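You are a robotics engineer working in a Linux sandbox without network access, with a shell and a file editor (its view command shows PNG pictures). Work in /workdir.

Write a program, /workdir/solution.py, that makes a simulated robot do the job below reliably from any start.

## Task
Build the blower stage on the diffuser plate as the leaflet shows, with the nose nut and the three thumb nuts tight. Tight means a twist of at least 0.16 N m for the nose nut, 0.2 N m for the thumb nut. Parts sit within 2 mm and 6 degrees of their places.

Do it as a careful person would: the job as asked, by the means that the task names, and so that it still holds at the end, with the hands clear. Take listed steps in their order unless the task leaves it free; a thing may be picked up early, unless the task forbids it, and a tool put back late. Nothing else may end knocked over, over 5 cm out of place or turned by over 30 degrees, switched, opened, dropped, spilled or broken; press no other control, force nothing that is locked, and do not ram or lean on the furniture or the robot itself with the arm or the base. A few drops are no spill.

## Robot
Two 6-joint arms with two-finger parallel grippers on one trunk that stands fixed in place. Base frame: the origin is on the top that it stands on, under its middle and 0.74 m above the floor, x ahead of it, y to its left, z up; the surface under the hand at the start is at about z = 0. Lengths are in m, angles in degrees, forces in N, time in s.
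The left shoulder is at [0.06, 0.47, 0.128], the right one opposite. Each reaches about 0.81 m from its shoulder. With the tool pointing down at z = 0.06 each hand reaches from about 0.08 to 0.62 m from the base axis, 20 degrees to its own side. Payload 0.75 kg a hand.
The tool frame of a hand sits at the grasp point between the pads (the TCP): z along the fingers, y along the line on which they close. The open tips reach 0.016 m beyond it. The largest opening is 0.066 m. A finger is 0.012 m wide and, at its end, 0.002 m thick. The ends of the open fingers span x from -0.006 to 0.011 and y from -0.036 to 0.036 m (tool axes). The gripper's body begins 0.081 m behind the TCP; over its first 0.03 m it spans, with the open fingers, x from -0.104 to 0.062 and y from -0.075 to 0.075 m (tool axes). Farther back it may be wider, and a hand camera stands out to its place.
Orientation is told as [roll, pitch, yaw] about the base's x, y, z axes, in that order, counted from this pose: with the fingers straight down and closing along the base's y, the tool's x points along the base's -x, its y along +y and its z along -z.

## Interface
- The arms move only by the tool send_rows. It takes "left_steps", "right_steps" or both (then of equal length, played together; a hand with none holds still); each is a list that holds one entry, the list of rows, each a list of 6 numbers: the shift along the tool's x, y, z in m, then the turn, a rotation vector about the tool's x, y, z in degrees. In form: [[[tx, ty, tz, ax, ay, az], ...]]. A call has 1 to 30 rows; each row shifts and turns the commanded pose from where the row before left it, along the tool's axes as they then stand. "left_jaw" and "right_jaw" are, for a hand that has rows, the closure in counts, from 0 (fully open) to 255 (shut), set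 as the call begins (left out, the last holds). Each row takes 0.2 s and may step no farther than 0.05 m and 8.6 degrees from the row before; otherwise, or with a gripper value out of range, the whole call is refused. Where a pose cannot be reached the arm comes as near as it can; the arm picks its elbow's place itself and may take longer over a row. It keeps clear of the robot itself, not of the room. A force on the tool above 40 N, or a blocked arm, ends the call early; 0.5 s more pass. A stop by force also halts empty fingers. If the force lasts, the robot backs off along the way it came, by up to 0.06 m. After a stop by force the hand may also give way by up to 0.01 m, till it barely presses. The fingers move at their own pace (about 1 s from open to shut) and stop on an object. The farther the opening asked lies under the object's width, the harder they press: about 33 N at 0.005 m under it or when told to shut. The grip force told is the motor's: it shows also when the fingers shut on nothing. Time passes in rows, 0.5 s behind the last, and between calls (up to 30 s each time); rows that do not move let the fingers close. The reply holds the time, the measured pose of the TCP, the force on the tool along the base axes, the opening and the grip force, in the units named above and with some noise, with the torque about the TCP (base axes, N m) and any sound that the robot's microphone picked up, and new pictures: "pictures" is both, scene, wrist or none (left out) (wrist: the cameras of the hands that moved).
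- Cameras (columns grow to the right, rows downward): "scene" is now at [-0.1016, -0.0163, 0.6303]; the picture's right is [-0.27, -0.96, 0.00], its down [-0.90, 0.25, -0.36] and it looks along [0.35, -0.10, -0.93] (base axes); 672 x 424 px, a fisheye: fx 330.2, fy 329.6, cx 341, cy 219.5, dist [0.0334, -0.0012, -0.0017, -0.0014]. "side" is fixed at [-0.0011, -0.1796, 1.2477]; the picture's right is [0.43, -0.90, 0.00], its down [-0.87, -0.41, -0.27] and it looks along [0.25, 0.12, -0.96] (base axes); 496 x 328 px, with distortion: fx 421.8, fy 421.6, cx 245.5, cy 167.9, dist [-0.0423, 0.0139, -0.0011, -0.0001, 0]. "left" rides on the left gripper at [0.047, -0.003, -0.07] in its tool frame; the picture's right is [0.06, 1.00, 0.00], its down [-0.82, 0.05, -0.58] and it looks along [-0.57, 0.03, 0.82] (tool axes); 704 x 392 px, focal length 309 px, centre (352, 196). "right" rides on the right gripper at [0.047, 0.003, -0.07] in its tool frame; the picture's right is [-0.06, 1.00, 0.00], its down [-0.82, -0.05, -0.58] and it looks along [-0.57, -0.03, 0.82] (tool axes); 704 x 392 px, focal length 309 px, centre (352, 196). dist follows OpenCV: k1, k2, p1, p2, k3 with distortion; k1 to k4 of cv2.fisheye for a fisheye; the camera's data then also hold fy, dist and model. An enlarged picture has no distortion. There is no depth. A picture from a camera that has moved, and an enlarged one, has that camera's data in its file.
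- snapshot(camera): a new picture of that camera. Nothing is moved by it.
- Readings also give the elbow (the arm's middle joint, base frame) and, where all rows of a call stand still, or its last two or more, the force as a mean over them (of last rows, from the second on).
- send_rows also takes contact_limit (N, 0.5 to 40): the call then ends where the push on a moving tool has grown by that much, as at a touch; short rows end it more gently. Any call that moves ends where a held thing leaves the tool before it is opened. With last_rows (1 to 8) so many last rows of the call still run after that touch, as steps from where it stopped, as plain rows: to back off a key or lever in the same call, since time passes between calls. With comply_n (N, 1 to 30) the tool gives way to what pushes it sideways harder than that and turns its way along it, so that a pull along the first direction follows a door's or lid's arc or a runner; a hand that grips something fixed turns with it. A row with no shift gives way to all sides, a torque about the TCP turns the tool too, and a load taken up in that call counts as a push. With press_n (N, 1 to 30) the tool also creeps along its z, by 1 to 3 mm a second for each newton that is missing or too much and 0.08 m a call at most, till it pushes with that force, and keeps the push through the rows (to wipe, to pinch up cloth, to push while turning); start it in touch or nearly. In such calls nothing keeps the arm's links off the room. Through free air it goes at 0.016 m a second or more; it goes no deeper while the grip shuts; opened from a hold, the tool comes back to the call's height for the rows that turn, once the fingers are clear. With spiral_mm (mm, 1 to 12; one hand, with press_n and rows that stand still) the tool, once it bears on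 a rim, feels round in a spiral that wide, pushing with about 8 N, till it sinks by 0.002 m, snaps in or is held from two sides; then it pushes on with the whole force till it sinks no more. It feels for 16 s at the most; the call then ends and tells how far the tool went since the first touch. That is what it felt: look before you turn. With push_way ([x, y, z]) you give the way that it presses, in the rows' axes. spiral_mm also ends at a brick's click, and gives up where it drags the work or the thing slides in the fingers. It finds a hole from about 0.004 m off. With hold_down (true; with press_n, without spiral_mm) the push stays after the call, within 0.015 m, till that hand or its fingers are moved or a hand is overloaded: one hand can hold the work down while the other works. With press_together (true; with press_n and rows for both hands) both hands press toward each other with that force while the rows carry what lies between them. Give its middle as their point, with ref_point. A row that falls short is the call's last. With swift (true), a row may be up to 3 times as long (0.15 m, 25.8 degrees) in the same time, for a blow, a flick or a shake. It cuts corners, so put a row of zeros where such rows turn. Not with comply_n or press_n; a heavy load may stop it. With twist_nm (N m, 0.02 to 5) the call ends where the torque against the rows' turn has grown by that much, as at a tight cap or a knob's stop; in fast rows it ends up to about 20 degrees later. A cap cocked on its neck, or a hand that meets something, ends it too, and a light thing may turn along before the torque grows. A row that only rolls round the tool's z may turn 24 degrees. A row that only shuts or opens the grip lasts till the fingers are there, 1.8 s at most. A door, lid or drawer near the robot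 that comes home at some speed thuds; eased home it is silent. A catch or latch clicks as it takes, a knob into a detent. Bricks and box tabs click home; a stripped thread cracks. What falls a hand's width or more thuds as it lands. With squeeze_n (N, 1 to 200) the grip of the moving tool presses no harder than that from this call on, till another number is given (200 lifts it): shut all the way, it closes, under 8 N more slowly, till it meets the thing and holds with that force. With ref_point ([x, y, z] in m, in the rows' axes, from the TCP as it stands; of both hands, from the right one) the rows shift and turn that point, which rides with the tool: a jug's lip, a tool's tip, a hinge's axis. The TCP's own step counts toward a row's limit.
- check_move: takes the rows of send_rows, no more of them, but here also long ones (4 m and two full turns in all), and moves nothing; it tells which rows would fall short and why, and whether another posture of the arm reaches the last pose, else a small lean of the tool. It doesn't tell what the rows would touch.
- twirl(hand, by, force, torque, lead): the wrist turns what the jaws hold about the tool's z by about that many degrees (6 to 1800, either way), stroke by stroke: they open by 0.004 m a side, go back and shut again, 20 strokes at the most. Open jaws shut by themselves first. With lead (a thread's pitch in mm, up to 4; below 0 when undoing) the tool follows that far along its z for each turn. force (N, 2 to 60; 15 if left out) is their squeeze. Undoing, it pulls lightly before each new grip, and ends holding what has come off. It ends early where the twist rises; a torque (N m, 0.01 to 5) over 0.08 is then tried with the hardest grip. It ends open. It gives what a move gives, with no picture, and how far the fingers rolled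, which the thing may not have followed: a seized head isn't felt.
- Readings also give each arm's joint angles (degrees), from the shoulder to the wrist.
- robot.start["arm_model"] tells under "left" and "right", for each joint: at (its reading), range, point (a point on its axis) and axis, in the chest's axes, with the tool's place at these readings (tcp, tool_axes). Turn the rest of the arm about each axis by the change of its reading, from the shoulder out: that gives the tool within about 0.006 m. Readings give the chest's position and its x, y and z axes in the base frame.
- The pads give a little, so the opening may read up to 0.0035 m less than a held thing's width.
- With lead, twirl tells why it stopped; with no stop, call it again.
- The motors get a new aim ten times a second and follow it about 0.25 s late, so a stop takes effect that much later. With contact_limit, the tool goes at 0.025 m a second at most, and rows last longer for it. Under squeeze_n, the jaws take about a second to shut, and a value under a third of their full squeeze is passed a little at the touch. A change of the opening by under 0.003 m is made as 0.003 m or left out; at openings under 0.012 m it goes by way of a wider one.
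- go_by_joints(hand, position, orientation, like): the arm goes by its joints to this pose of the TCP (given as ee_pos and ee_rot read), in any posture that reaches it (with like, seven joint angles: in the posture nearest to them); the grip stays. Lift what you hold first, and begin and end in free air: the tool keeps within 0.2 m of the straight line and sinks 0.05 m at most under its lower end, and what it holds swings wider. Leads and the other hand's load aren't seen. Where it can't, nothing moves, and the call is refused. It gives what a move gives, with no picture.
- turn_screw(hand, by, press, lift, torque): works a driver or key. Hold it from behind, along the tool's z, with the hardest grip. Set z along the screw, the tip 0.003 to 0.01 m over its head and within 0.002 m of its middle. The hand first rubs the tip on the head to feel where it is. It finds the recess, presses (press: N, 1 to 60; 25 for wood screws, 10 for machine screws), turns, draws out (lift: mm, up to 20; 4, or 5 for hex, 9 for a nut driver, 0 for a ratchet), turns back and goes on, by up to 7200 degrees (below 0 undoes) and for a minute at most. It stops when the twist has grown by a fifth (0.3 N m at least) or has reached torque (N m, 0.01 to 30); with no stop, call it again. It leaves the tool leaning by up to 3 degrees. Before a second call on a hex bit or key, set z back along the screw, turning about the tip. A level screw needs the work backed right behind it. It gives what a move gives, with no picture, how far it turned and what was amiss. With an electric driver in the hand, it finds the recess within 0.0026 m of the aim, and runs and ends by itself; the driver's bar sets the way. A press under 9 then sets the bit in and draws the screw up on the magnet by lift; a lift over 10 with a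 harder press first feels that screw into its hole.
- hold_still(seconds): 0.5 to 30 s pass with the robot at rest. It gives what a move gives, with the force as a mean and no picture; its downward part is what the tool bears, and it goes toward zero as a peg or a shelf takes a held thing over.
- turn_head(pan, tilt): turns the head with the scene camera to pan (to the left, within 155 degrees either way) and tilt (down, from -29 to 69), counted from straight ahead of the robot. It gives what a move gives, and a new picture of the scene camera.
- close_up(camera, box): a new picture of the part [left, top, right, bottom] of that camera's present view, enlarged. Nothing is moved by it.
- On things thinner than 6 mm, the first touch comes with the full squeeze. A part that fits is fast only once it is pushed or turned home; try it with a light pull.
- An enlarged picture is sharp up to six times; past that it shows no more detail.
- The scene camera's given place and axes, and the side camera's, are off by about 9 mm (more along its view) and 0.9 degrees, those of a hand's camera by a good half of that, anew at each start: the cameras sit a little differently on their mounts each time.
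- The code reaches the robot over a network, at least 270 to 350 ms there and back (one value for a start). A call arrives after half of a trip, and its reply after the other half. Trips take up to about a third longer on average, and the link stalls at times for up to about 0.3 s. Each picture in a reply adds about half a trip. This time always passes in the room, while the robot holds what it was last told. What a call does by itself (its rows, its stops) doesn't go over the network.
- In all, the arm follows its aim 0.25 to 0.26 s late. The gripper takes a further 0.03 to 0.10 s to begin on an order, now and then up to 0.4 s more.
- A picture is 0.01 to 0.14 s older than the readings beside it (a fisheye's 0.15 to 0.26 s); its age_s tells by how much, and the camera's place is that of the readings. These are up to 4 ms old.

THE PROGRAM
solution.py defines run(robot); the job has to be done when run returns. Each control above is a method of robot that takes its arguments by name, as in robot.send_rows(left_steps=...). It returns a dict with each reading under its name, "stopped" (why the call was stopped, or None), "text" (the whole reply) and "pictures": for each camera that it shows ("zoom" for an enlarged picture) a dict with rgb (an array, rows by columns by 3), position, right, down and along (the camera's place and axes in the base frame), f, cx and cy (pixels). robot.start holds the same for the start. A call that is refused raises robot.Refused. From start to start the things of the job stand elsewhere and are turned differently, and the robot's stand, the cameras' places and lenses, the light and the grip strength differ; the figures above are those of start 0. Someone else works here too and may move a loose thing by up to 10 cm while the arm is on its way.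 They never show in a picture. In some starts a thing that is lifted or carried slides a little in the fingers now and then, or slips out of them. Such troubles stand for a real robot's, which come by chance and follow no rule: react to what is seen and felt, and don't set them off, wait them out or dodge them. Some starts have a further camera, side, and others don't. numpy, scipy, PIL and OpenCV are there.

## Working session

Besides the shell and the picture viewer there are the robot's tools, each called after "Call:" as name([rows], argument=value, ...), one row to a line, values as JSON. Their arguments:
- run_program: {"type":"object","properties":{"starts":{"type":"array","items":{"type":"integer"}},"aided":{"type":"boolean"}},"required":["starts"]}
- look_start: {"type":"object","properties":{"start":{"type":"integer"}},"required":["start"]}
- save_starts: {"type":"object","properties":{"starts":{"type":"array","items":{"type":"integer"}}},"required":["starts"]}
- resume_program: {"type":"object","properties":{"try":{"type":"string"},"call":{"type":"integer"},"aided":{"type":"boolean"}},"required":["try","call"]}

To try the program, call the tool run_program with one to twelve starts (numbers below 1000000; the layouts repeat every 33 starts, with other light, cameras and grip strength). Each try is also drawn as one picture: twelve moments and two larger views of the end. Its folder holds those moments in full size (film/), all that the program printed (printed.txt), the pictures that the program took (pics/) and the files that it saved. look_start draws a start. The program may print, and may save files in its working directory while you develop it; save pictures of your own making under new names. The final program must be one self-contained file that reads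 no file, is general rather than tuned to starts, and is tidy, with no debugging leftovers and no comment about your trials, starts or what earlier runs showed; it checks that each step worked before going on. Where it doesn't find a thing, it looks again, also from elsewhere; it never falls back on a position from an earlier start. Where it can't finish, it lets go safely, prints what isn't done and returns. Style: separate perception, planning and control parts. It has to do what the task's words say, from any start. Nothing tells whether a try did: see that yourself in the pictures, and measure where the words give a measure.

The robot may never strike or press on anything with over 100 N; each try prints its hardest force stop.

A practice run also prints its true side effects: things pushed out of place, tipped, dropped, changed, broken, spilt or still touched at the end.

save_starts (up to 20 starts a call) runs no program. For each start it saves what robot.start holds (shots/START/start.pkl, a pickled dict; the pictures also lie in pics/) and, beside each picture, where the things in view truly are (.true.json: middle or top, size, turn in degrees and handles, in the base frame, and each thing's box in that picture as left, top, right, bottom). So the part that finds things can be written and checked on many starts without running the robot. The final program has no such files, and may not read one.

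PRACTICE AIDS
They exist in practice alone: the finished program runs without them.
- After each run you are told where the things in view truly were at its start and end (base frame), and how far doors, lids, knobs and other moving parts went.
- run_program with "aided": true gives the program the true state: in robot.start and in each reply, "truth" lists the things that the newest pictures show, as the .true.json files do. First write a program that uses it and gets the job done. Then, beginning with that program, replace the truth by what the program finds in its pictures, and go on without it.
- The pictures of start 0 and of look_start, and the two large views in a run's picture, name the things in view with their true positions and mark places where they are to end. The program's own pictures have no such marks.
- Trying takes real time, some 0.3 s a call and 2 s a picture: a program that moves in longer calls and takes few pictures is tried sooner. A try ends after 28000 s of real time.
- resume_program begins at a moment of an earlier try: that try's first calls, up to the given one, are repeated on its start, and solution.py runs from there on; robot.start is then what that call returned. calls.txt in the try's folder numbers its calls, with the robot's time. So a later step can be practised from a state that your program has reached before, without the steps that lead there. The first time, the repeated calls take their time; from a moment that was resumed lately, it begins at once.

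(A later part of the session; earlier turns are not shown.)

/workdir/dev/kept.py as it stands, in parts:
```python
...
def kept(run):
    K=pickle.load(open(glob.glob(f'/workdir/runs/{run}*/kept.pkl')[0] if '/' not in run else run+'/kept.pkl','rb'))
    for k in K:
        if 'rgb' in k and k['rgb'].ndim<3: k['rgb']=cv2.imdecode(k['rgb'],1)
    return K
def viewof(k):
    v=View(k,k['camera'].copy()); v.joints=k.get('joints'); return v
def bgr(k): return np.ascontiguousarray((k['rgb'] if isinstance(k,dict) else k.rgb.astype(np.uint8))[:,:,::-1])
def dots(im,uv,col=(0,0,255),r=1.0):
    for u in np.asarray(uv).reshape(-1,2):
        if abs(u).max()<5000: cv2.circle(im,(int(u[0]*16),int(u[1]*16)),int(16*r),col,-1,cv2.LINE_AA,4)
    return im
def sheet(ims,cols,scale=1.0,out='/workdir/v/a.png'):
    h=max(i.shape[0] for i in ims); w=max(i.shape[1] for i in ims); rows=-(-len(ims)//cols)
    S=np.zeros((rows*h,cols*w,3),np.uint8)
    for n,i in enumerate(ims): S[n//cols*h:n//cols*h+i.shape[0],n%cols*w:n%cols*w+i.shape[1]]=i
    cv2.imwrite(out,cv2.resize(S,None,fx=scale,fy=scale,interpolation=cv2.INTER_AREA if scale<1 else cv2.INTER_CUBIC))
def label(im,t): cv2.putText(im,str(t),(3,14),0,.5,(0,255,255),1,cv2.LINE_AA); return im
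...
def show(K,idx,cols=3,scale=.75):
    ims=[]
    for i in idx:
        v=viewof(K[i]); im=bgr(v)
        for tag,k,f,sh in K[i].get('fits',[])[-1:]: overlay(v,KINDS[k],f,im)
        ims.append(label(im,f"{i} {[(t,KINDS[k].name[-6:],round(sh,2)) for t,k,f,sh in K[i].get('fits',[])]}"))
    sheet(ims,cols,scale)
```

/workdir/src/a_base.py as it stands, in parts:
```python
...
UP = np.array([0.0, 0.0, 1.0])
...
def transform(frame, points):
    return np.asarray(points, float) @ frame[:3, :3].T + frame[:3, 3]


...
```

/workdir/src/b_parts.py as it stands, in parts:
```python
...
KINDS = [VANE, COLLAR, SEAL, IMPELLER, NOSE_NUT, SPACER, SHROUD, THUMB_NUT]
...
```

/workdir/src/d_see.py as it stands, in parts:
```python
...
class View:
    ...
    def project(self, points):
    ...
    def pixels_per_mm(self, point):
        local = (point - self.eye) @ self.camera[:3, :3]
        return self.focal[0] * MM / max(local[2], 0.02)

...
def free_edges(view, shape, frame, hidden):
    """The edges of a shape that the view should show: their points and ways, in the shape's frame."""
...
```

```bash
cd /workdir && grep -v " id " runs/028_start28/lines.txt | cut -c1-230 | sed -n '1,400p' | awk 'NR>18' | head -190
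```

```text
   226 #108 MOVE 3 impeller left lean 0 spin 60 w 18 from [182. 405.] to [ 0.  0. 46.] cost 0.0
   236 #111   confirm 0.32 [-0.3  0.2 -0.   0.   0.   0. ] v 46
   244 #118   picked 17.0
   249 #121 TROUBLE the left arm was stopped: stopped in row 4 (left hand): the held thing left the tool; the commanded pose is now the measured one
   253 #124 searched [9, 0, 0, 1, 1, 3, 1, 3]
   253 #124 MOVE 5 impeller left lean 0 spin 60 w 18 from [182. 408.] to [ 0.  0. 46.] cost 0.2
   258 #126   confirm 0.42 [ 0.   0.2 -0.   0.   0.   0. ] v 49
   265 #132   picked 17.0
   270 #133   sight False False False
   270 #134   held 0.73 [ 0.5  0.   0.7 -0.1 -0.1  0. ] v 51
   275 #138   sink [1. 0. 7.] -> [ 0.5  0.3 -7.1 -0.9  1.  -0. ] aim -6.5
   281 #142   sink [ -0.7  -0.3 -54.6] -> [ -0.7  -0.5 -56.5  -0.1   0.4   0.1] aim -59.7
   285 #145   seated True 0.46 [ 0.  -0.   0.3  0.1 -0.1 -3.9] v 52
   285 #145 MOVE 6 nose nut left lean 0 spin 180 w 22 from [-121.  180.] to [-188. -196.   11.] cost 20.8
   291 #147   confirm 0.66 [ 0.1  0.9 -0.   2.2  0.   0. ] v 53
   300 #154   picked 20.8
   300 #155   held 0.57 [ 0.4  0.3  0.4 -0.1  0.5 -0. ] v 54
   313 #162 MOVE 7 nose nut right lean 22 spin 0 w 22 from [-188. -196.] to [-128. -196.    0.] cost 9.8
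   329 #166   confirm 0.74 [ 0.1 -2.3 -0.2 -1.2  0.  -0. ] v 55
   337 #172   picked 20.8
   337 #173   held 0.79 [ 0.5  0.2 -0.5  0.7  0.  -0.1] v 56
   349 #178 MOVE 8 nose nut left lean 0 spin 210 w 22 from [-128. -196.] to [ 0.  0. 92.] cost 0.0
   368 #183   confirm 0.41 [ 5.2 -5.  -0.   0.   0.   0. ] v 57
   375 #189   picked 20.5
   385 #191   sight True [ 0.2 -0.4 -0.6] [ 0.2 -0.1 -0.4]
   385 #192   held 0.89 [ 1.1  1.  -2.3  1.4 -2.4 -0.2] v 59
   392 #198   sink [0.8 0.2 6.8] -> [ 0.7  0.1 -2.1 -0.7  0.2  0.1] aim -6.5
   396 #199   roll 0 q6 154.4 lag -0.64 T [0.09, 0.11, 0.02] F [0.8, 3.6, 9.4] op 0.0205 32.7 axis [ 1.6  1.1 99.1] tilt 3.7 []
   401 #200   roll 31 q6 -154.4 lag 0.65 T [0.13, 0.1, -0.01] F [1.6, -2.0, 2.7] op 0.0305 0.2 axis [ 0.2  0.9 93.4] tilt 4.4 []
   410 #206   roll 0 q6 154.4 lag -0.55 T [0.12, 0.03, 0.02] F [-0.2, -1.0, 0.1] op 0.0 25.5 axis [-0.1  1.6 98.7] tilt 4.1 []
   415 #207   roll 31 q6 -154.4 lag 0.65 T [0.13, 0.08, -0.02] F [2.8, -3.5, 0.8] op 0.0311 0.1 axis [ 0.2  0.5 99. ] tilt 3.7 []
   421 #210   roll 0 q6 153.3 lag -1.73 T [0.09, 0.09, 0.28] F [0.0, -1.6, 7.2] op 0.0076 32.8 axis [ 0.7  0.7 93.9] tilt 4.4 []
   425 #213   seated False 0.22 [ 1.8  2.1 -0.   0.   0.   0. ] v 60
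   425 #213 MOVE 9 spacer sleeve left lean 0 spin 0 w 16 from [160. 135.] to [-47. -81.  50.] cost 0.0
   438 #216   confirm 0.74 [ 0.5  0.4 -0.1  0.   0.   0. ] v 61
   446 #222   picked 14.6
   450 #223   sight True [0.  0.4 0.1] [0.  0.3 0.1]
   450 #224   held 0.76 [ 0.2 -0.4  0.8 -0.1 -0.5 -0.1] v 63
   454 #227   sink [0.2 0.1 6.5] -> [-0.9  0.4 -7.3  0.1  0.7 -0.2] aim -6.5
   459 #231   sink [ -1.    0.5 -36.9] -> [ -0.7   0.4 -39.2  -0.    0.4   0.1] aim -42.5
   464 #234   seated True 0.6 [-0.1  0.6 -0.1  0.  -0.1 -0. ] v 64
   464 #234 MOVE 10 spacer sleeve right lean -26 spin 330 w 16 from [ -74. -342.] to [94.  0. 50.] cost 4.7
   476 #237   confirm 0.83 [ 0.9 -0.5 -0.2  0.   0.   0. ] v 65
   485 #245   picked 14.6
   491 #246   sight True [0.6 0.1 0. ] [ 0.2 -0.3 -0.1]
   491 #247   held 0.88 [-0.4 -0.   0.4 -0.2 -0.   0.1] v 67
   500 #254   sink [ 0.3 -0.8  5.6] -> [ -0.    0.2 -10.3  -0.5   0.9   0.4] aim -6.5
   505 #258   sink [ -0.1   0.3 -21.9] -> [ -0.2   0.3 -27.4  -0.2  -0.2   0.1] aim -35.5
   509 #262   sink [ -0.1   0.3 -35.6] -> [  0.4  -0.1 -39.1  -0.1  -0.2  -0.2] aim -42.5
   513 #265   seated True 0.62 [ 0.3  0.  -0.2 -0.  -0.  -0. ] v 68
   513 #265 MOVE 11 spacer sleeve right lean 12 spin 60 w 16 from [-165. -453.] to [-173. -151.    0.] cost 4.5
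   520 #268   confirm 0.8 [-0.2  1.6 -0.2  0.   0.   0. ] v 69
   529 #275   picked 14.6
   538 #280 MOVE 12 spacer sleeve left lean 0 spin 210 w 16 from [-173. -151.] to [-47.  81.  50.] cost 0.0
   552 #284   confirm 0.78 [-1.2 -2.1 -0.3  0.   0.   0. ] v 70
   560 #290   picked 14.9
   564 #291   sight True [ 0.6 -0.2 -0.2] [ 0.7 -0.2 -0.2]
   564 #292   held 0.67 [ 0.5  0.7  0.9 -0.5  0.2 -0. ] v 72
   569 #295   sink [-0.5  0.   6.6] -> [ 0.2  0.5 -5.3 -0.1 -0.4  0.2] aim -6.5
   573 #298   sink [  0.8   0.5 -31.4] -> [  1.    0.4 -39.2   0.6  -0.8  -0.2] aim -42.5
   578 #301   seated True 0.5 [ 0.3 -0.  -0.2 -0.   0.  -0.1] v 73
   578 #301 MOVE 13 inlet shroud right lean -19 spin 210 w 54 from [  71. -397.] to [ 0.  0. 66.] cost 2.4
   587 #304   confirm 0.74 [ 0.2 -0.1  0.7  0.  -0.1  6.1] v 74
   598 #313   picked 54.5
   609 #315   sight False False False
   609 #316   held 0.58 [-0.5 -0.  -0.2  0.2 -0.1 -0.2] v 76
   612 #319   sink [-0.1  0.2 -5.9] -> [-0.1  0.2 -5.9  1.1 -0.  -0.3] aim -6.5
   617 #323   sink [  0.8   0.1 -23.2] -> [  0.1   0.  -23.4   0.4  -0.   -0. ] aim -26.5
   621 #326   seated True 0.59 [ 0.1  0.3  0.4  0.  -0.2 -0.1] v 77
   621 #326 MOVE 14 thumb nut right lean 0 spin 150 w 26 from [   9. -164.] to [-47. -81.  72.] cost 0.0
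   626 #328   confirm 0.56 [-1.   0.6  0.1  0.   0.   0. ] v 78
   633 #334   picked 24.6
   639 #335   sight False False False
   639 #336   held 0.8 [ 0.   0.2  0.7  0.2  0.2 -0.1] v 80
   643 #339   sink [ 0.7 -0.5  5.1] -> [ 0.5 -0.6  1.1 -0.3 -0.3  0.2] aim -6.5
   644 #341   held 0.75 [-0.2  0.2 -0.1  0.6  0.9 -0. ] v 81
   648 #343   sink [ 1.3 -0.7  7. ] -> [ 0.8 -0.7  1.4  0.2  0.3  0.2] aim -6.5
   649 #345   held 0.78 [-0.1  0.  -0.1  0.   0.3  0. ] v 82
   654 #349   sink [-0.1  0.8  7. ] -> [-1.2  0.7 -7.7  0.6  1.8  0.2] aim -6.5
   658 #350   roll 0 q6 154.1 lag -0.82 T [0.02, -0.02, 0.01] F [2.5, 3.9, 6.7] op 0.0246 32.8 axis [-0.1 -1.2 76.8] tilt 0.7 []
   662 #351   roll 35 q6 -154.2 lag 0.73 T [0.11, -0.07, 0.0] F [-5.6, -11.4, -2.0] op 0.0346 0.0 axis [-1.7 -1.6 76.8] tilt 0.6 []
   668 #353   roll 0 q6 154.1 lag -0.82 T [0.18, -0.08, 0.0] F [0.4, 1.3, -4.9] op 0.0246 32.6 axis [-0.  -1.3 83.8] tilt 0.6 []
   672 #354   roll 35 q6 -154.2 lag 0.74 T [0.11, 0.0, -0.02] F [1.9, 3.7, -2.5] op 0.0346 0.0 axis [-1.3 -0.  87.1] tilt 0.7 []
   678 #357   roll 0 q6 154.4 lag -0.62 T [-0.29, 0.21, 0.07] F [4.1, 9.2, 3.1] op 0.0248 33.3 axis [-0.2 -0.6 79.2] tilt 0.9 []
   682 #358   roll 35 q6 -154.5 lag 0.52 T [0.13, -0.02, -0.05] F [-1.1, -1.0, -1.4] op 0.0348 0.2 axis [-0.8 -0.6 79.5] tilt 0.8 []
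   687 #359   roll 0 q6 154.2 lag -0.8 T [-0.22, 0.28, 0.0] F [0.8, 2.9, 0.7] op 0.0246 32.7 axis [-0.  -0.4 79.3] tilt 0.9 []
   691 #360   roll 35 q6 -154.4 lag 0.65 T [-0.21, 0.07, -0.03] F [2.8, 6.6, 2.0] op 0.0348 0.0 axis [-0.3  0.2 81.1] tilt 0.9 []
   699 #365   roll 0 q6 154.5 lag -0.42 T [0.02, 0.24, 0.07] F [-1.6, -4.4, -0.4] op 0.0243 33.3 axis [-0.1  0.  76.5] tilt 1.0 []
   704 #366   roll 35 q6 -154.0 lag 0.91 T [-0.05, 0.06, 0.0] F [1.8, 3.5, 0.1] op 0.0343 0.1 axis [-0.5  0.2 76.8] tilt 1.0 []
   711 #370   roll 0 q6 154.3 lag -0.66 T [0.18, 0.17, 0.01] F [0.3, -2.6, 0.0] op 0.0243 32.7 axis [-0.1 -0.8 76.2] tilt 1.2 []
   715 #371   roll 35 q6 -154.0 lag 0.9 T [-0.17, 0.11, -0.01] F [3.1, 5.8, 2.1] op 0.0354 0.0 axis [-1.4 -1.5 76.5] tilt 1.3 []
   720 #373   roll 0 q6 154.3 lag -0.64 T [-0.12, 0.29, 0.03] F [4.5, 5.2, -0.1] op 0.0243 33.1 axis [ 0.  -0.5 75.7] tilt 1.2 []
   725 #374   roll 35 q6 -154.2 lag 0.74 T [-0.15, 0.11, -0.03] F [0.8, 2.4, 0.4] op 0.0354 0.0 axis [-1.6 -0.3 77.1] tilt 1.1 []
   734 #380   roll 0 q6 153.6 lag -1.3 T [-0.03, 0.13, 0.23] F [3.6, 5.4, 0.1] op 0.0246 33.0 axis [-0.1 -1.  75.4] tilt 2.0 []
   738 #381   roll 35 q6 -154.2 lag 0.75 T [-0.22, 0.08, 0.02] F [2.3, 4.7, 0.4] op 0.0346 0.1 axis [-1.7 -1.4 75. ] tilt 1.8 []
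   744 #385 TROUBLE the right arm was stopped: stopped in row 7 (right hand): the held thing left the tool; the commanded pose is now the measured one
   748 #388 MOVE 15 thumb nut right lean 0 spin 120 w 26 from [  79. -231.] to [-47. -81.  72.] cost 0.0
   753 #390   confirm 0.64 [-1.5  1.3  0.1  0.   0.   0. ] v 83
   761 #397   picked 24.6
   769 #399   sight False False False
   769 #400   held 0.78 [ 0.7 -1.   1.3 -0.3  0.6 -0.1] v 85
   777 #407   sink [ 0.2 -0.1  4.8] -> [ 0.1 -0.1 -1.4  0.1  0.8  0.1] aim -6.5
   778 #409   held 0.75 [-0.  -0.   0.1 -0.1 -0.   0. ] v 86
   791 #421   sink [ 0.8 -1.1  6.8] -> [ 0.4 -1.1  1.8  0.  -0.1  0.2] aim -6.5
   792 #423   held 0.76 [ 0.  -0.1  0.2 -0.1  0.   0. ] v 87
   800 #430   sink [0.3 0.9 6.8] -> [1.3 0.3 1.8 0.6 0.1 0.2] aim -6.5
   802 #432   held 0.74 [-0.1  0.2 -0.2  0.3  0.2 -0. ] v 88
   808 #437   sink [1.2 0.  6.3] -> [1.  0.2 1.5 1.2 0.4 0.2] aim -6.5
   809 #439   held 0.8 [-0.3  0.6 -0.6  1.   0.4 -0. ] v 89
   818 #447   sink [-0.1 -0.2  6.9] -> [-0.8  0.2 -1.9  2.2  1.6  0.3] aim -6.5
   822 #448   roll 0 q6 154.5 lag -0.44 T [0.07, -0.12, 0.0] F [-4.8, -12.2, 2.3] op 0.0246 33.5 axis [ 0.4 -1.2 82.7] tilt 1.9 []
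   826 #449   roll 35 q6 -154.5 lag 0.58 T [0.08, 0.01, -0.01] F [-2.5, -7.3, -0.8] op 0.0346 0.2 axis [-0.4 -1.5 77.5] tilt 2.4 []
   841 #461   roll 0 q6 154.3 lag -0.72 T [0.18, -0.01, -0.02] F [-1.5, -2.6, -0.3] op 0.0246 32.8 axis [ 0.4 -0.8 87.4] tilt 1.4 []
   846 #462   roll 35 q6 -154.2 lag 0.75 T [0.1, -0.01, 0.0] F [-2.3, -4.6, -0.8] op 0.0348 0.1 axis [ 0.6 -0.4 87.8] tilt 1.4 []
   852 #465   roll 0 q6 154.6 lag -0.49 T [0.07, -0.12, 0.0] F [-0.7, -0.6, 0.3] op 0.0248 33.0 axis [-0.6 -0.8 85. ] tilt 2.0 []
   856 #466   roll 35 q6 -154.5 lag 0.45 T [0.03, -0.02, -0.01] F [-2.9, -5.4, -2.8] op 0.0348 0.0 axis [-1.3 -1.4 84.8] tilt 2.2 []
   862 #469   roll 0 q6 154.3 lag -0.67 T [0.02, -0.02, 0.04] F [0.4, 0.0, 1.0] op 0.0246 32.3 axis [-0.1 -0.2 86. ] tilt 1.7 []
   866 #470   roll 35 q6 -154.6 lag 0.5 T [-0.15, 0.04, -0.02] F [0.9, 1.8, -0.4] op 0.0346 0.0 axis [-0.5  0.4 86.4] tilt 1.8 []
   872 #472   roll 0 q6 154.1 lag -0.93 T [-0.04, -0.07, 0.01] F [1.4, 3.7, 5.8] op 0.0246 32.6 axis [ 0.2  2.4 82.6] tilt 1.8 []
   876 #473   roll 35 q6 -154.5 lag 0.48 T [-0.17, 0.07, 0.02] F [0.7, 2.7, 2.6] op 0.0343 0.0 axis [-0.1  1.1 80.4] tilt 2.0 []
   889 #483   roll 0 q6 154.4 lag -0.59 T [0.2, -0.1, -0.01] F [-0.7, -1.1, -0.3] op 0.0243 33.2 axis [-0.5  0.  86. ] tilt 2.1 []
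   894 #484   roll 35 q6 -154.4 lag 0.53 T [-0.15, -0.02, 0.04] F [0.9, 2.1, 1.1] op 0.0354 0.1 axis [-1.1 -1.4 86.1] tilt 2.5 []
   900 #487   roll 0 q6 154.2 lag -0.85 T [0.12, -0.09, -0.04] F [-1.3, -1.1, 0.4] op 0.0243 32.8 axis [-1.2  1.6 83.4] tilt 2.2 []
   904 #488   roll 35 q6 -154.6 lag 0.41 T [-0.07, 0.11, -0.01] F [-1.5, -3.0, -1.4] op 0.0343 0.1 axis [-1.1  0.2 83.6] tilt 2.4 []
   912 #493   roll 0 q6 153.9 lag -1.04 T [0.26, -0.07, 0.03] F [1.6, 7.6, 7.0] op 0.0227 33.7 axis [-4.4  5.6 83.4] tilt 2.1 []
   917 #494   roll 35 q6 -154.4 lag 0.56 T [-0.05, 0.0, 0.02] F [-1.9, -2.3, -0.9] op 0.0348 0.0 axis [-1.5 -0.2 83.1] tilt 2.7 []
   923 #498 TROUBLE the right arm was stopped: stopped in row 7 (right hand): the held thing left the tool; the commanded pose is now the measured one
   927 #501 MOVE 16 thumb nut right lean 0 spin 300 w 26 from [ 155. -143.] to [-47. -81.  72.] cost 0.4
   934 #503   confirm 0.58 [-1.3 -0.   0.2  0.   0.   0. ] v 90
   941 #508   picked 24.6
   945 #511 TROUBLE the right arm was stopped: stopped in row 6 (right hand): the held thing left the tool; the commanded pose is now the measured one
  1320 #591 searched [9, 0, 0, 0, 0, 0, 0, 1]
  1320 #591 MOVE 18 thumb nut right lean 0 spin 120 w 26 from [  62. -181.] to [-47. -81.  72.] cost 0.0
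  1331 #594   confirm 0.6 [ 0.1 -0.6  0.1  0.   0.   0. ] v 134
  1339 #601   picked 24.6
  1344 #602   sight False False False
  1344 #603   held 0.75 [ 0.4 -0.4  0.8  0.   0.4 -0.1] v 136
  1353 #611   sink [0.  0.1 1.8] -> [-0.5  0.4 -1.7  0.3  0.6  0.1] aim -6.5
  1355 #613   held 0.7 [-0.   0.   0.1 -0.1 -0.1 -0. ] v 137
  1358 #616   sink [ 0.1 -1.1  4.4] -> [-0.2 -1.3  1.5 -0.4  0.3  0.1] aim -6.5
  1360 #618   held 0.75 [-0.   0.1  0.   0.3  0.1 -0. ] v 138
  1364 #621   sink [0.7 1.  5.4] -> [ 0.7  1.3  1.3  0.3 -0.3  0.1] aim -6.5
  1365 #623   held 0.74 [-0.1  0.1 -0.   0.3  0.3  0. ] v 139
  1370 #627   sink [ 0.9 -0.6  5.5] -> [ 0.3 -0.6  1.2  0.4  0.1  0.1] aim -6.5
  1371 #629   held 0.74 [ 0.  -0.1  0.3 -0.   0.   0. ] v 140
  1378 #635   sink [-1.   0.3  6. ] -> [-1.1  0.3 -1.7  0.9  0.8  0.2] aim -6.5
  1379 #637   held 0.74 [-0.1  0.2 -0.2  0.1  0.1 -0. ] v 141
  1389 #646   sink [ 0.5 -0.6  4.1] -> [ 0.4 -1.1  1.   0.9  0.2  0.3] aim -6.5
  1390 #648   held 0.73 [ 0.3 -0.6  0.8 -0.7 -0.4  0. ] v 142
  1400 #656   sink [ 1.5 -1.7  7.1] -> [ 1.7 -1.6  1.6  0.7  0.3  0.3] aim -6.5
  1401 #658   held 0.77 [-0.1  0.1  0.   0.1  0.2  0. ] v 143
  1408 #664   sink [-1.   1.2  6.6] -> [-0.6  0.9 -1.2  1.6  1.3  0.4] aim -6.5
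  1410 #666   held 0.75 [-0.2  0.5 -0.5  0.3  0.1 -0. ] v 144
  1419 #674   sink [-1.  -0.9  6.7] -> [-0.7 -1.2  3.5  0.9  1.1  0.4] aim -6.5
  1420 #676   held 0.75 [ 0.2 -0.2 -2.   0.2 -0.  -0. ] v 145
  1426 #681   sink [1.5 1.2 2.3] -> [2.1 0.8 1.5 1.7 0.3 0.4] aim -6.5
  1427 #683   held 0.73 [ 0.2 -0.3  0.4 -0.5 -0.2  0. ] v 146
  1427 #683 TROUBLE the thumb nut did not go in
  1439 #689 MOVE 19 thumb nut left lean 0 spin 210 w 26 from [-128. -196.] to [-47. -81.  72.] cost 0.0
  1455 #693   confirm 0.49 [ 0.1 -0.1  0.1  0.   0.   0. ] v 147
  1461 #697   picked 24.6
  1471 #699   sight False False False
  1471 #700   held 0.77 [ 0.   0.5  0.8 -0.4  0.4 -0.1] v 149
  1475 #703   sink [0.2 0.8 4.3] -> [ 0.6  1.2  1.1 -0.4 -0.2  0.2] aim -6.5
  1476 #705   held 0.78 [ 0.1  0.   0.2 -0.1  0.  -0. ] v 150
  1486 #714   sink [-0.1  1.4  6.2] -> [ 0.8  1.6  1.3 -0.5 -0.   0.1] aim -6.5
  1487 #716   held 0.8 [-0.1  0.   0.   0.   0.2 -0. ] v 151
  1494 #722   sink [ 1.1 -0.3  3.7] -> [ 1.1 -0.7  1.2 -1.   0.2  0.1] aim -6.5
  1495 #724   held 0.82 [ 0.1  0.1  0.3  0.2 -0.2 -0. ] v 152
  1500 #728   sink [-0.3 -0.1  5.9] -> [-0.4 -0.2 -1.5 -1.1  0.5  0.1] aim -6.5
  1502 #730   held 0.78 [-0.1 -0.  -0.   0.1  0.1 -0. ] v 153
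  1505 #733   sink [1.2 1.  4.8] -> [ 1.5  1.   1.3 -0.9  0.3  0.1] aim -6.5
  1507 #735   held 0.81 [-0.  -0.1  0.  -0.2  0.2  0. ] v 154
  1512 #740   sink [0.6 0.4 4.5] -> [ 0.2  0.3 -1.9 -1.3  1.   0.1] aim -6.5
  1516 #741   roll 0 q6 154.1 lag -0.93 T [-0.02, -0.07, 0.08] F [-3.8, 3.5, 9.7] op 0.0246 32.5 axis [-1.9  1.3 85.9] tilt 1.8 []
  1520 #742   roll 35 q6 -154.7 lag 0.36 T [-0.04, 0.03, 0.01] F [-1.6, 4.0, 0.9] op 0.0346 0.1 axis [-1.2  1.9 79.7] tilt 2.2 []
  1530 #748   roll 0 q6 154.3 lag -0.73 T [-0.19, -0.01, 0.04] F [-2.9, 6.3, 0.7] op 0.0246 33.0 axis [-0.4  0.2 90.1] tilt 1.1 []
  1534 #749   roll 35 q6 -154.5 lag 0.52 T [0.09, 0.08, -0.02] F [2.4, -5.3, 2.2] op 0.0348 0.1 axis [ 0.6 -1.1 90.1] tilt 0.7 []
  1540 #752   roll 0 q6 154.4 lag -0.59 T [-0.01, -0.1, -0.02] F [1.1, -1.5, -0.4] op 0.0248 32.8 axis [-0.6  0.7 88.6] tilt 1.4 []
  1545 #753   roll 35 q6 -154.5 lag 0.55 T [0.11, 0.09, -0.04] F [1.0, -1.2, 0.5] op 0.0348 0.0 axis [-0.3  0.6 88.7] tilt 1.3 []
  1553 #758   roll 0 q6 154.5 lag -0.54 T [0.09, 0.02, 0.06] F [4.3, -7.0, 2.5] op 0.0246 32.7 axis [-0.2  1.5 84.8] tilt 2.0 []
  1557 #759   roll 35 q6 -154.5 lag 0.55 T [0.02, 0.08, -0.02] F [-0.9, 1.7, -1.9] op 0.0348 0.0 axis [-1.3  1.6 84.6] tilt 2.2 []
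  1564 #762   roll 0 q6 154.2 lag -0.76 T [0.11, 0.06, 0.0] F [0.3, -2.5, 0.5] op 0.0243 33.4 axis [ 0.3  0.3 86.3] tilt 1.6 []
  1568 #763   roll 35 q6 -154.3 lag 0.76 T [-0.01, -0.04, 0.0] F [0.9, -1.0, -0.5] op 0.0343 0.1 axis [ 1.   0.2 85.6] tilt 1.5 []
  1574 #766   roll 0 q6 154.3 lag -0.71 T [-0.07, -0.06, 0.03] F [-0.7, 1.3, -0.4] op 0.0246 32.6 axis [ 0.4  0.8 84.5] tilt 2.0 []
  1579 #767   roll 35 q6 -154.8 lag 0.19 T [-0.01, -0.01, -0.01] F [-1.3, 0.4, -0.7] op 0.0346 0.1 axis [-0.4  0.6 84.8] tilt 2.0 []
  1589 #774   roll 0 q6 154.1 lag -1.0 T [0.15, 0.1, -0.01] F [0.9, -2.2, 0.8] op 0.0246 32.9 axis [ 0.2  1.1 83.2] tilt 2.2 []
  1593 #775   roll 35 q6 -154.6 lag 0.36 T [-0.16, -0.05, -0.02] F [-3.1, 5.3, -2.1] op 0.0346 0.1 axis [ 0.3  1.  83.5] tilt 2.2 []
  1601 #779 TROUBLE the left arm was stopped: stopped in row 16 (left hand): the held thing left the tool; the commanded pose is now the measured one
  1984 #860 searched [9, 0, 0, 0, 0, 0, 0, 0]
```

```bash
cd /workdir
python3 - <<'EOF'
exec(open('/workdir/dev/kept.py').read())
K=kept('028_start28'); show(K,[56,57,58,59,60,78,79,80,83],3,.72)
EOF
```

```text
(no output)
```

View /workdir/v/a.png

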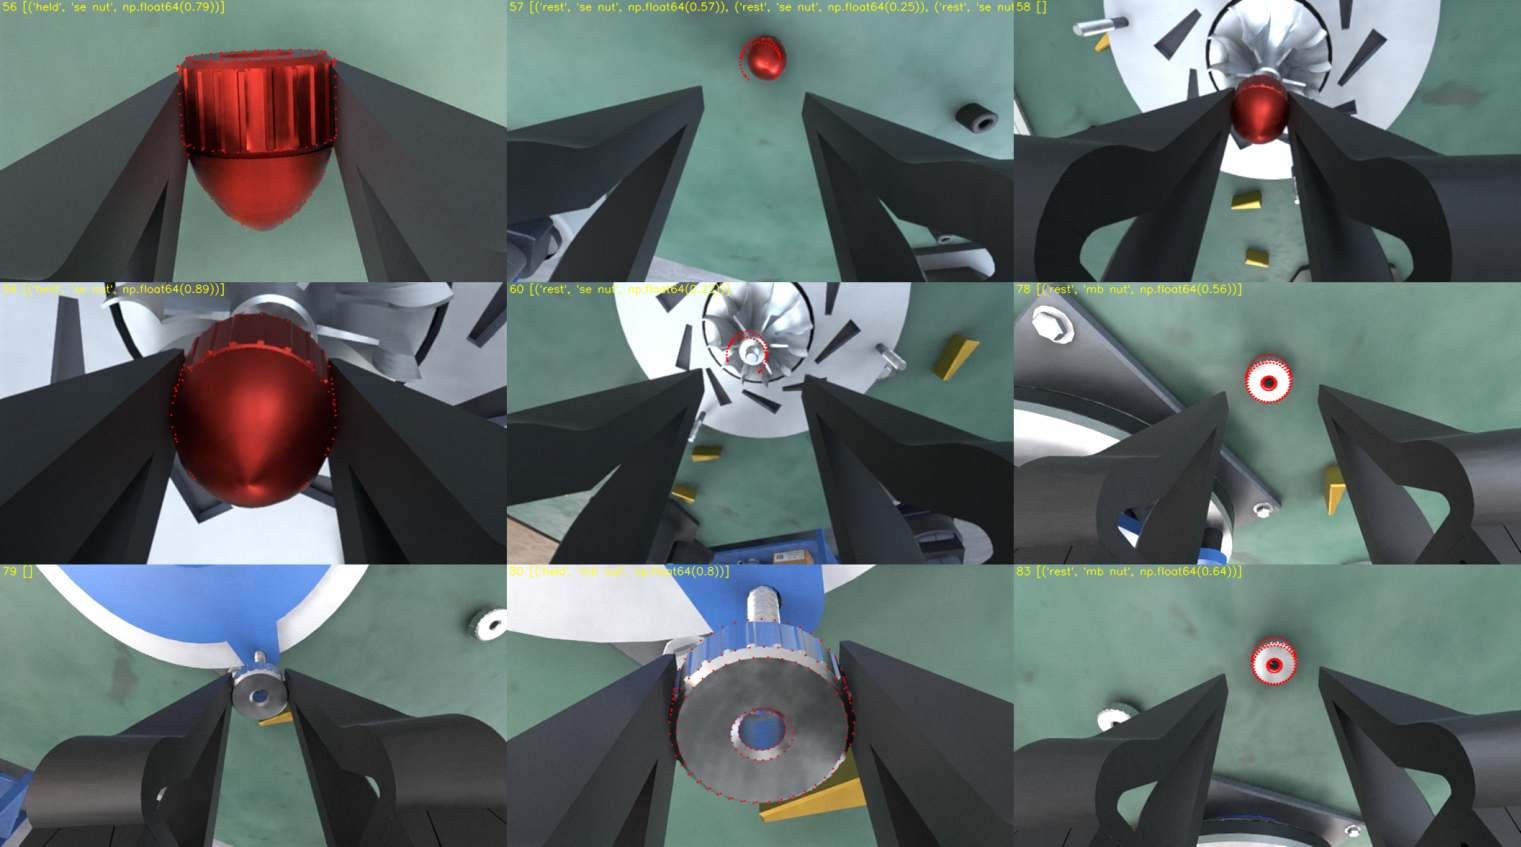

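```bash
cd /workdir && python3 - <<'EOF'
exec(open('/workdir/dev/kept.py').read())
ims=[]
def crop(k,fit,r=None):
    v=viewof(k); kind=KINDS[fit[1]]; c=v.project(transform(fit[2],UP*kind.shape.height/2)); r=r or int(v.pixels_per_mm(fit[2][:3,3])*24); z=380/(2*r)
    im=cv2.resize(cv2.getRectSubPix(bgr(v),(2*r,2*r),tuple(c)),(380,380),interpolation=cv2.INTER_CUBIC)
    P,W=free_edges(v,kind.shape,fit[2],None); dots(im,(v.project(transform(fit[2],P))-c+r)*z-.5,(0,255,255),.9); return label(im,f'{fit[0]} {fit[3]:.2f}')
K=kept('028_start28')
for f in K[57]['fits']: ims.append(crop(K[57],f))
for i in (59,80,81,82): ims.append(crop(K[i],K[i]['fits'][-1]))
K=kept('028_start13')
for f in K[61]['fits']: ims.append(crop(K[61],f))
K=kept('028_start3')
for i in (55,56,57): ims.append(crop(K[i],K[i]['fits'][-1]))
sheet(ims,4)
EOF
```

```text
(no output)
```

View /workdir/v/a.png

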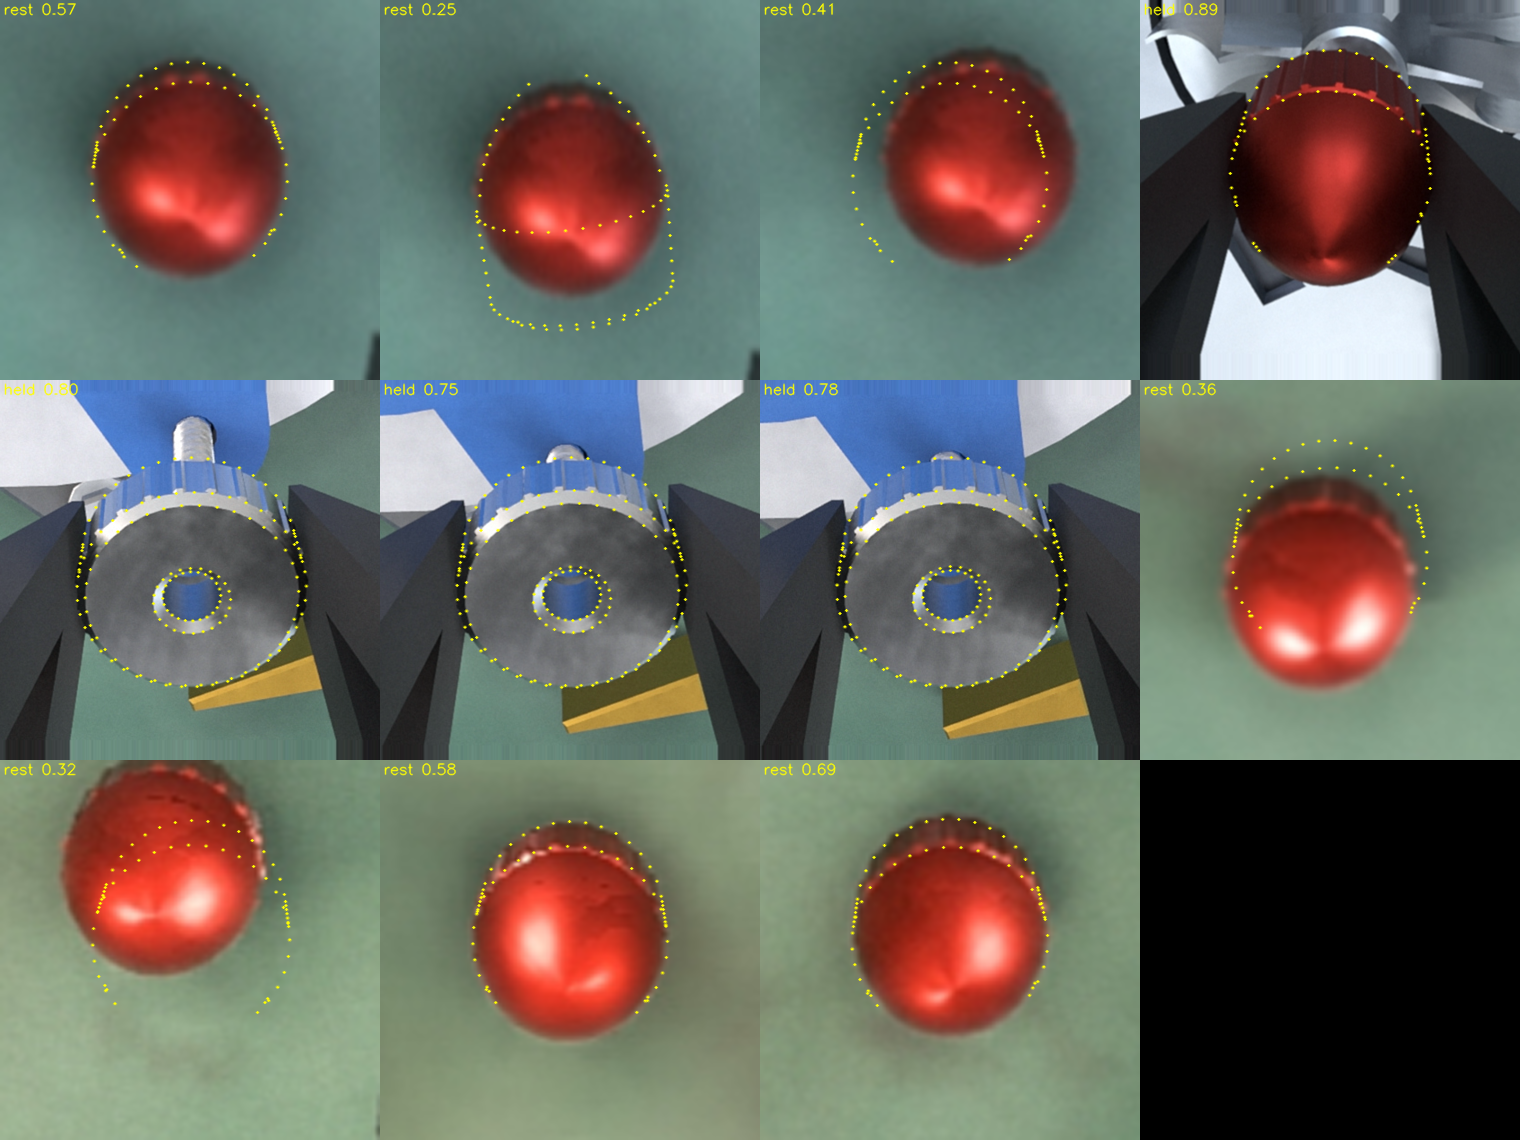

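```bash
cd /workdir && ls runs | tail -14; for r in 024 025 026; do for d in runs/${r}_*; do echo == $d; cut -c1-260 $d/printed.txt | tail -22; done; done
```

```text
024_start0
025_start0
026_start13
026_start18
026_start25
026_start5
027_start0
027_start13
027_start18
027_start22
028_start13
028_start28
028_start3
028_start9
== runs/024_start0
back 243.8 [-0.4 -4.3 96.8] q6 -149.3 lag [-0.02  1.4   0.47  0.08 -0.05  0.77] T -0.02 F [-3.7, 8.4, -3.8] 0.0307 None 
turn 248.7 [ 3.4 -2.7 96.1] q6 149.7 lag [ 0.04  1.49  0.45  0.01 -0.01 -0.3 ] T 0.03 F [1.9, -3.6, -0.4] 0.0208 None 
back 254.6 [-0.4 -4.4 96.5] q6 -149.4 lag [-0.03  1.41  0.44 -0.01 -0.    0.59] T -0.03 F [-0.2, -1.1, -1.2] 0.0307 None 
turn 259.4 [ 3.5 -2.7 95.7] q6 149.1 lag [ 0.01  1.43  0.57 -0.   -0.1  -0.86] T 0.01 F [1.0, -2.0, 0.0] 0.0208 None 
back 265.3 [ 0.1 -4.6 95.5] q6 -149.0 lag [-0.02  1.42  0.54  0.03 -0.22  0.94] T 0.03 F [-0.5, 0.6, -1.9] 0.0307 None 
turn 270.1 [ 3.7 -3.2 94.8] q6 149.4 lag [-0.01  1.6   0.36  0.   -0.03 -0.69] T 0.05 F [-1.6, 1.3, -2.1] 0.0205 None 
back 275.9 [ 0.3 -4.5 95.6] q6 -149.3 lag [-0.    1.34  0.5   0.08 -0.02  0.63] T 0.01 F [-4.5, 7.8, -3.7] 0.0317 None 
turn 280.6 [ 3.1  3.1 95.5] q6 72.6 lag [ 0.  0.  0. -0.  0.  0.] T -0.05 F [0.2, 0.9, 0.4] 0.0208 stopped in row 13 (left hand): the torque grew by the amount asked; the commanded pose is now the measured one 
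['chest axes: [[1.0, 0.0, 0.0], [0.0, 1.0, 0.0], [0.0, 0.0, 1.0]]', 'head pan, tilt: [-15.6, 68.8]', 'stopped in row 13 (left hand): the torque grew by the amount asked; the commanded pose is now the measured one']
tight 281.8 [ 3.2  3.  95.5] q6 75.8 lag [ 0.02  0.05 -0.09 -0.04  0.09 -0.78] T 0.08 F [-2.4, 3.9, 0.1] 0.0208 None 
tight 283.0 [ 3.4  2.7 95.5] q6 79.6 lag [ 0.02  0.06 -0.1  -0.06  0.08 -0.98] T 0.08 F [-1.3, 3.7, 0.6] 0.0208 None 
tight 284.2 [ 3.6  2.5 95.5] q6 83.0 lag [-0.    0.06 -0.11  0.01  0.07 -1.6 ] T 0.13 F [-2.3, 4.2, 0.4] 0.0208 None 
tight 285.4 [ 3.8  2.2 95.5] q6 87.1 lag [ 0.02  0.07 -0.12 -0.01  0.07 -1.48] T 0.17 F [-1.6, 4.6, 0.1] 0.0208 None 
tight 286.6 [ 4.   2.  95.6] q6 90.8 lag [ 0.    0.07 -0.15  0.05  0.08 -1.8 ] T 0.23 F [-2.9, 5.6, -0.5] 0.0208 None 
tight 287.9 [ 4.5  1.6 95.6] q6 94.8 lag [ 0.01  0.15 -0.28  0.11  0.14 -1.79] T 0.25 F [-2.3, 2.5, -0.2] 0.0208 None 
tight 289.1 [ 5.1  1.5 95.6] q6 98.7 lag [ 0.08  0.19 -0.36  0.06  0.18 -1.82] T 0.28 F [6.9, -12.0, 8.2] 0.0208 None 
tight 290.3 [ 5.9  1.2 95.8] q6 103.0 lag [ 0.1   0.17 -0.36  0.19  0.08 -1.61] T 0.12 F [-0.7, 2.3, -1.0] 0.0208 None 
tight 291.5 [ 6.7  0.9 95.6] q6 106.9 lag [ 0.1   0.1  -0.19  0.38 -0.19 -1.72] T 0.19 F [1.8, -1.0, -0.3] 0.0205 None 
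tight 292.7 [ 7.5  0.7 95.6] q6 110.8 lag [ 0.19  0.08 -0.14  0.35 -0.32 -1.73] T 0.21 F [1.5, -0.4, -0.9] 0.0205 None 
tight 293.9 [ 8.3  0.2 95.5] q6 114.9 lag [ 0.27  0.13 -0.22  0.31 -0.41 -1.65] T 0.27 F [6.4, -7.3, 1.6] 0.0205 None 
tight 295.1 [10.8 -0.6 95.7] q6 119.0 lag [ 0.4   0.12 -0.25  0.5  -0.83 -1.52] T 0.12 F [9.9, -11.6, 0.9] 0.0185 None 
open 298.0 [18.1  0.3 97.5] q6 118.9 lag [ 0.9   0.19 -0.68  1.05 -1.12 -1.64] T -0.02 F [-0.6, 2.7, -1.0] 0.0399 None 
== runs/025_start0
inlet shroud pick [-1.1  1.2 -1.9  0.3  0.4  0.2] 0.24 [  81.3 -411.4   -0.2] 0.0545 580.2
 held 0.54 [-3.2  1.4  0.4 -0.2 -0.   0.6]
 try [-0.2 -0.4  1.8] [-0.2 -0.3  1.  -0.5 -0.3  0.1]
 try [-0.5  0.3  7.6] [-0.9  0.3  0.8 -0.4 -1.3  0.1]
 try [-0.1 -0.9  7.4] [ 0.1 -0.8  1.3 -0.7 -2.6  0.2]
 try [-1.  -0.5  6.1] [-1.8 -0.3  0.5 -0.7 -3.5  0.3]
 try [0.7 0.4 7.4] [ 0.1  0.8 -0.3 -0.7 -5.3  0.3]
Traceback (most recent call last):
  File "solution.py", line 901, in run
    try: main(robot)
         ~~~~^^^^^^^
  File "solution.py", line 1015, in main
    a.slide(raised(a.tool, .1)); put(a, SHROUD, held, seat, STUD_TOP)
                                 ~~~^^^^^^^^^^^^^^^^^^^^^^^^^^^^^^^^^
  File "solution.py", line 947, in put
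    else: raise Trouble('no entry')
          ^^^^^^^^^^^^^^^^^^^^^^^^^
<run_path>.Trouble: no entry
== runs/026_start13
True True plate [ 0.314 -0.001  0.   ] True leaflet (array([ 0.237, -0.029]), 1.5)
left [13.4, 8.7, 0.4, 0.3, 0.8, 0.6, 0.4]
right [3.9, 13.5, 5.4, 2.8, 1.0, 1.1, 0.4]
== runs/026_start18
True True plate [0.299 0.091 0.   ] True leaflet (array([0.217, 0.017]), 4.5)
left [9.2, 14.4, 1.7, 1.0, 1.2, 0.5, 0.3]
right [13.6, 15.0, 3.1, 1.8, 0.5, 0.7, 0.5]
== runs/026_start25
True True plate [0.303 0.104 0.   ] True leaflet (array([0.246, 0.014]), 4.0)
left [8.3, 3.8, 0.9, 0.6, 0.8, 0.3, 0.5]
right [17.9, 10.9, 1.3, 0.2, 0.2, 1.3, 0.5]
== runs/026_start5
True True plate [0.316 0.01  0.   ] True leaflet (array([0.237, 0.124]), 1.0)
left [13.7, 15.4, 3.0, 0.7, 0.6, 0.5, 0.6]
right [17.3, 7.3, 3.5, 0.4, 0.5, 0.5, 0.2]
```

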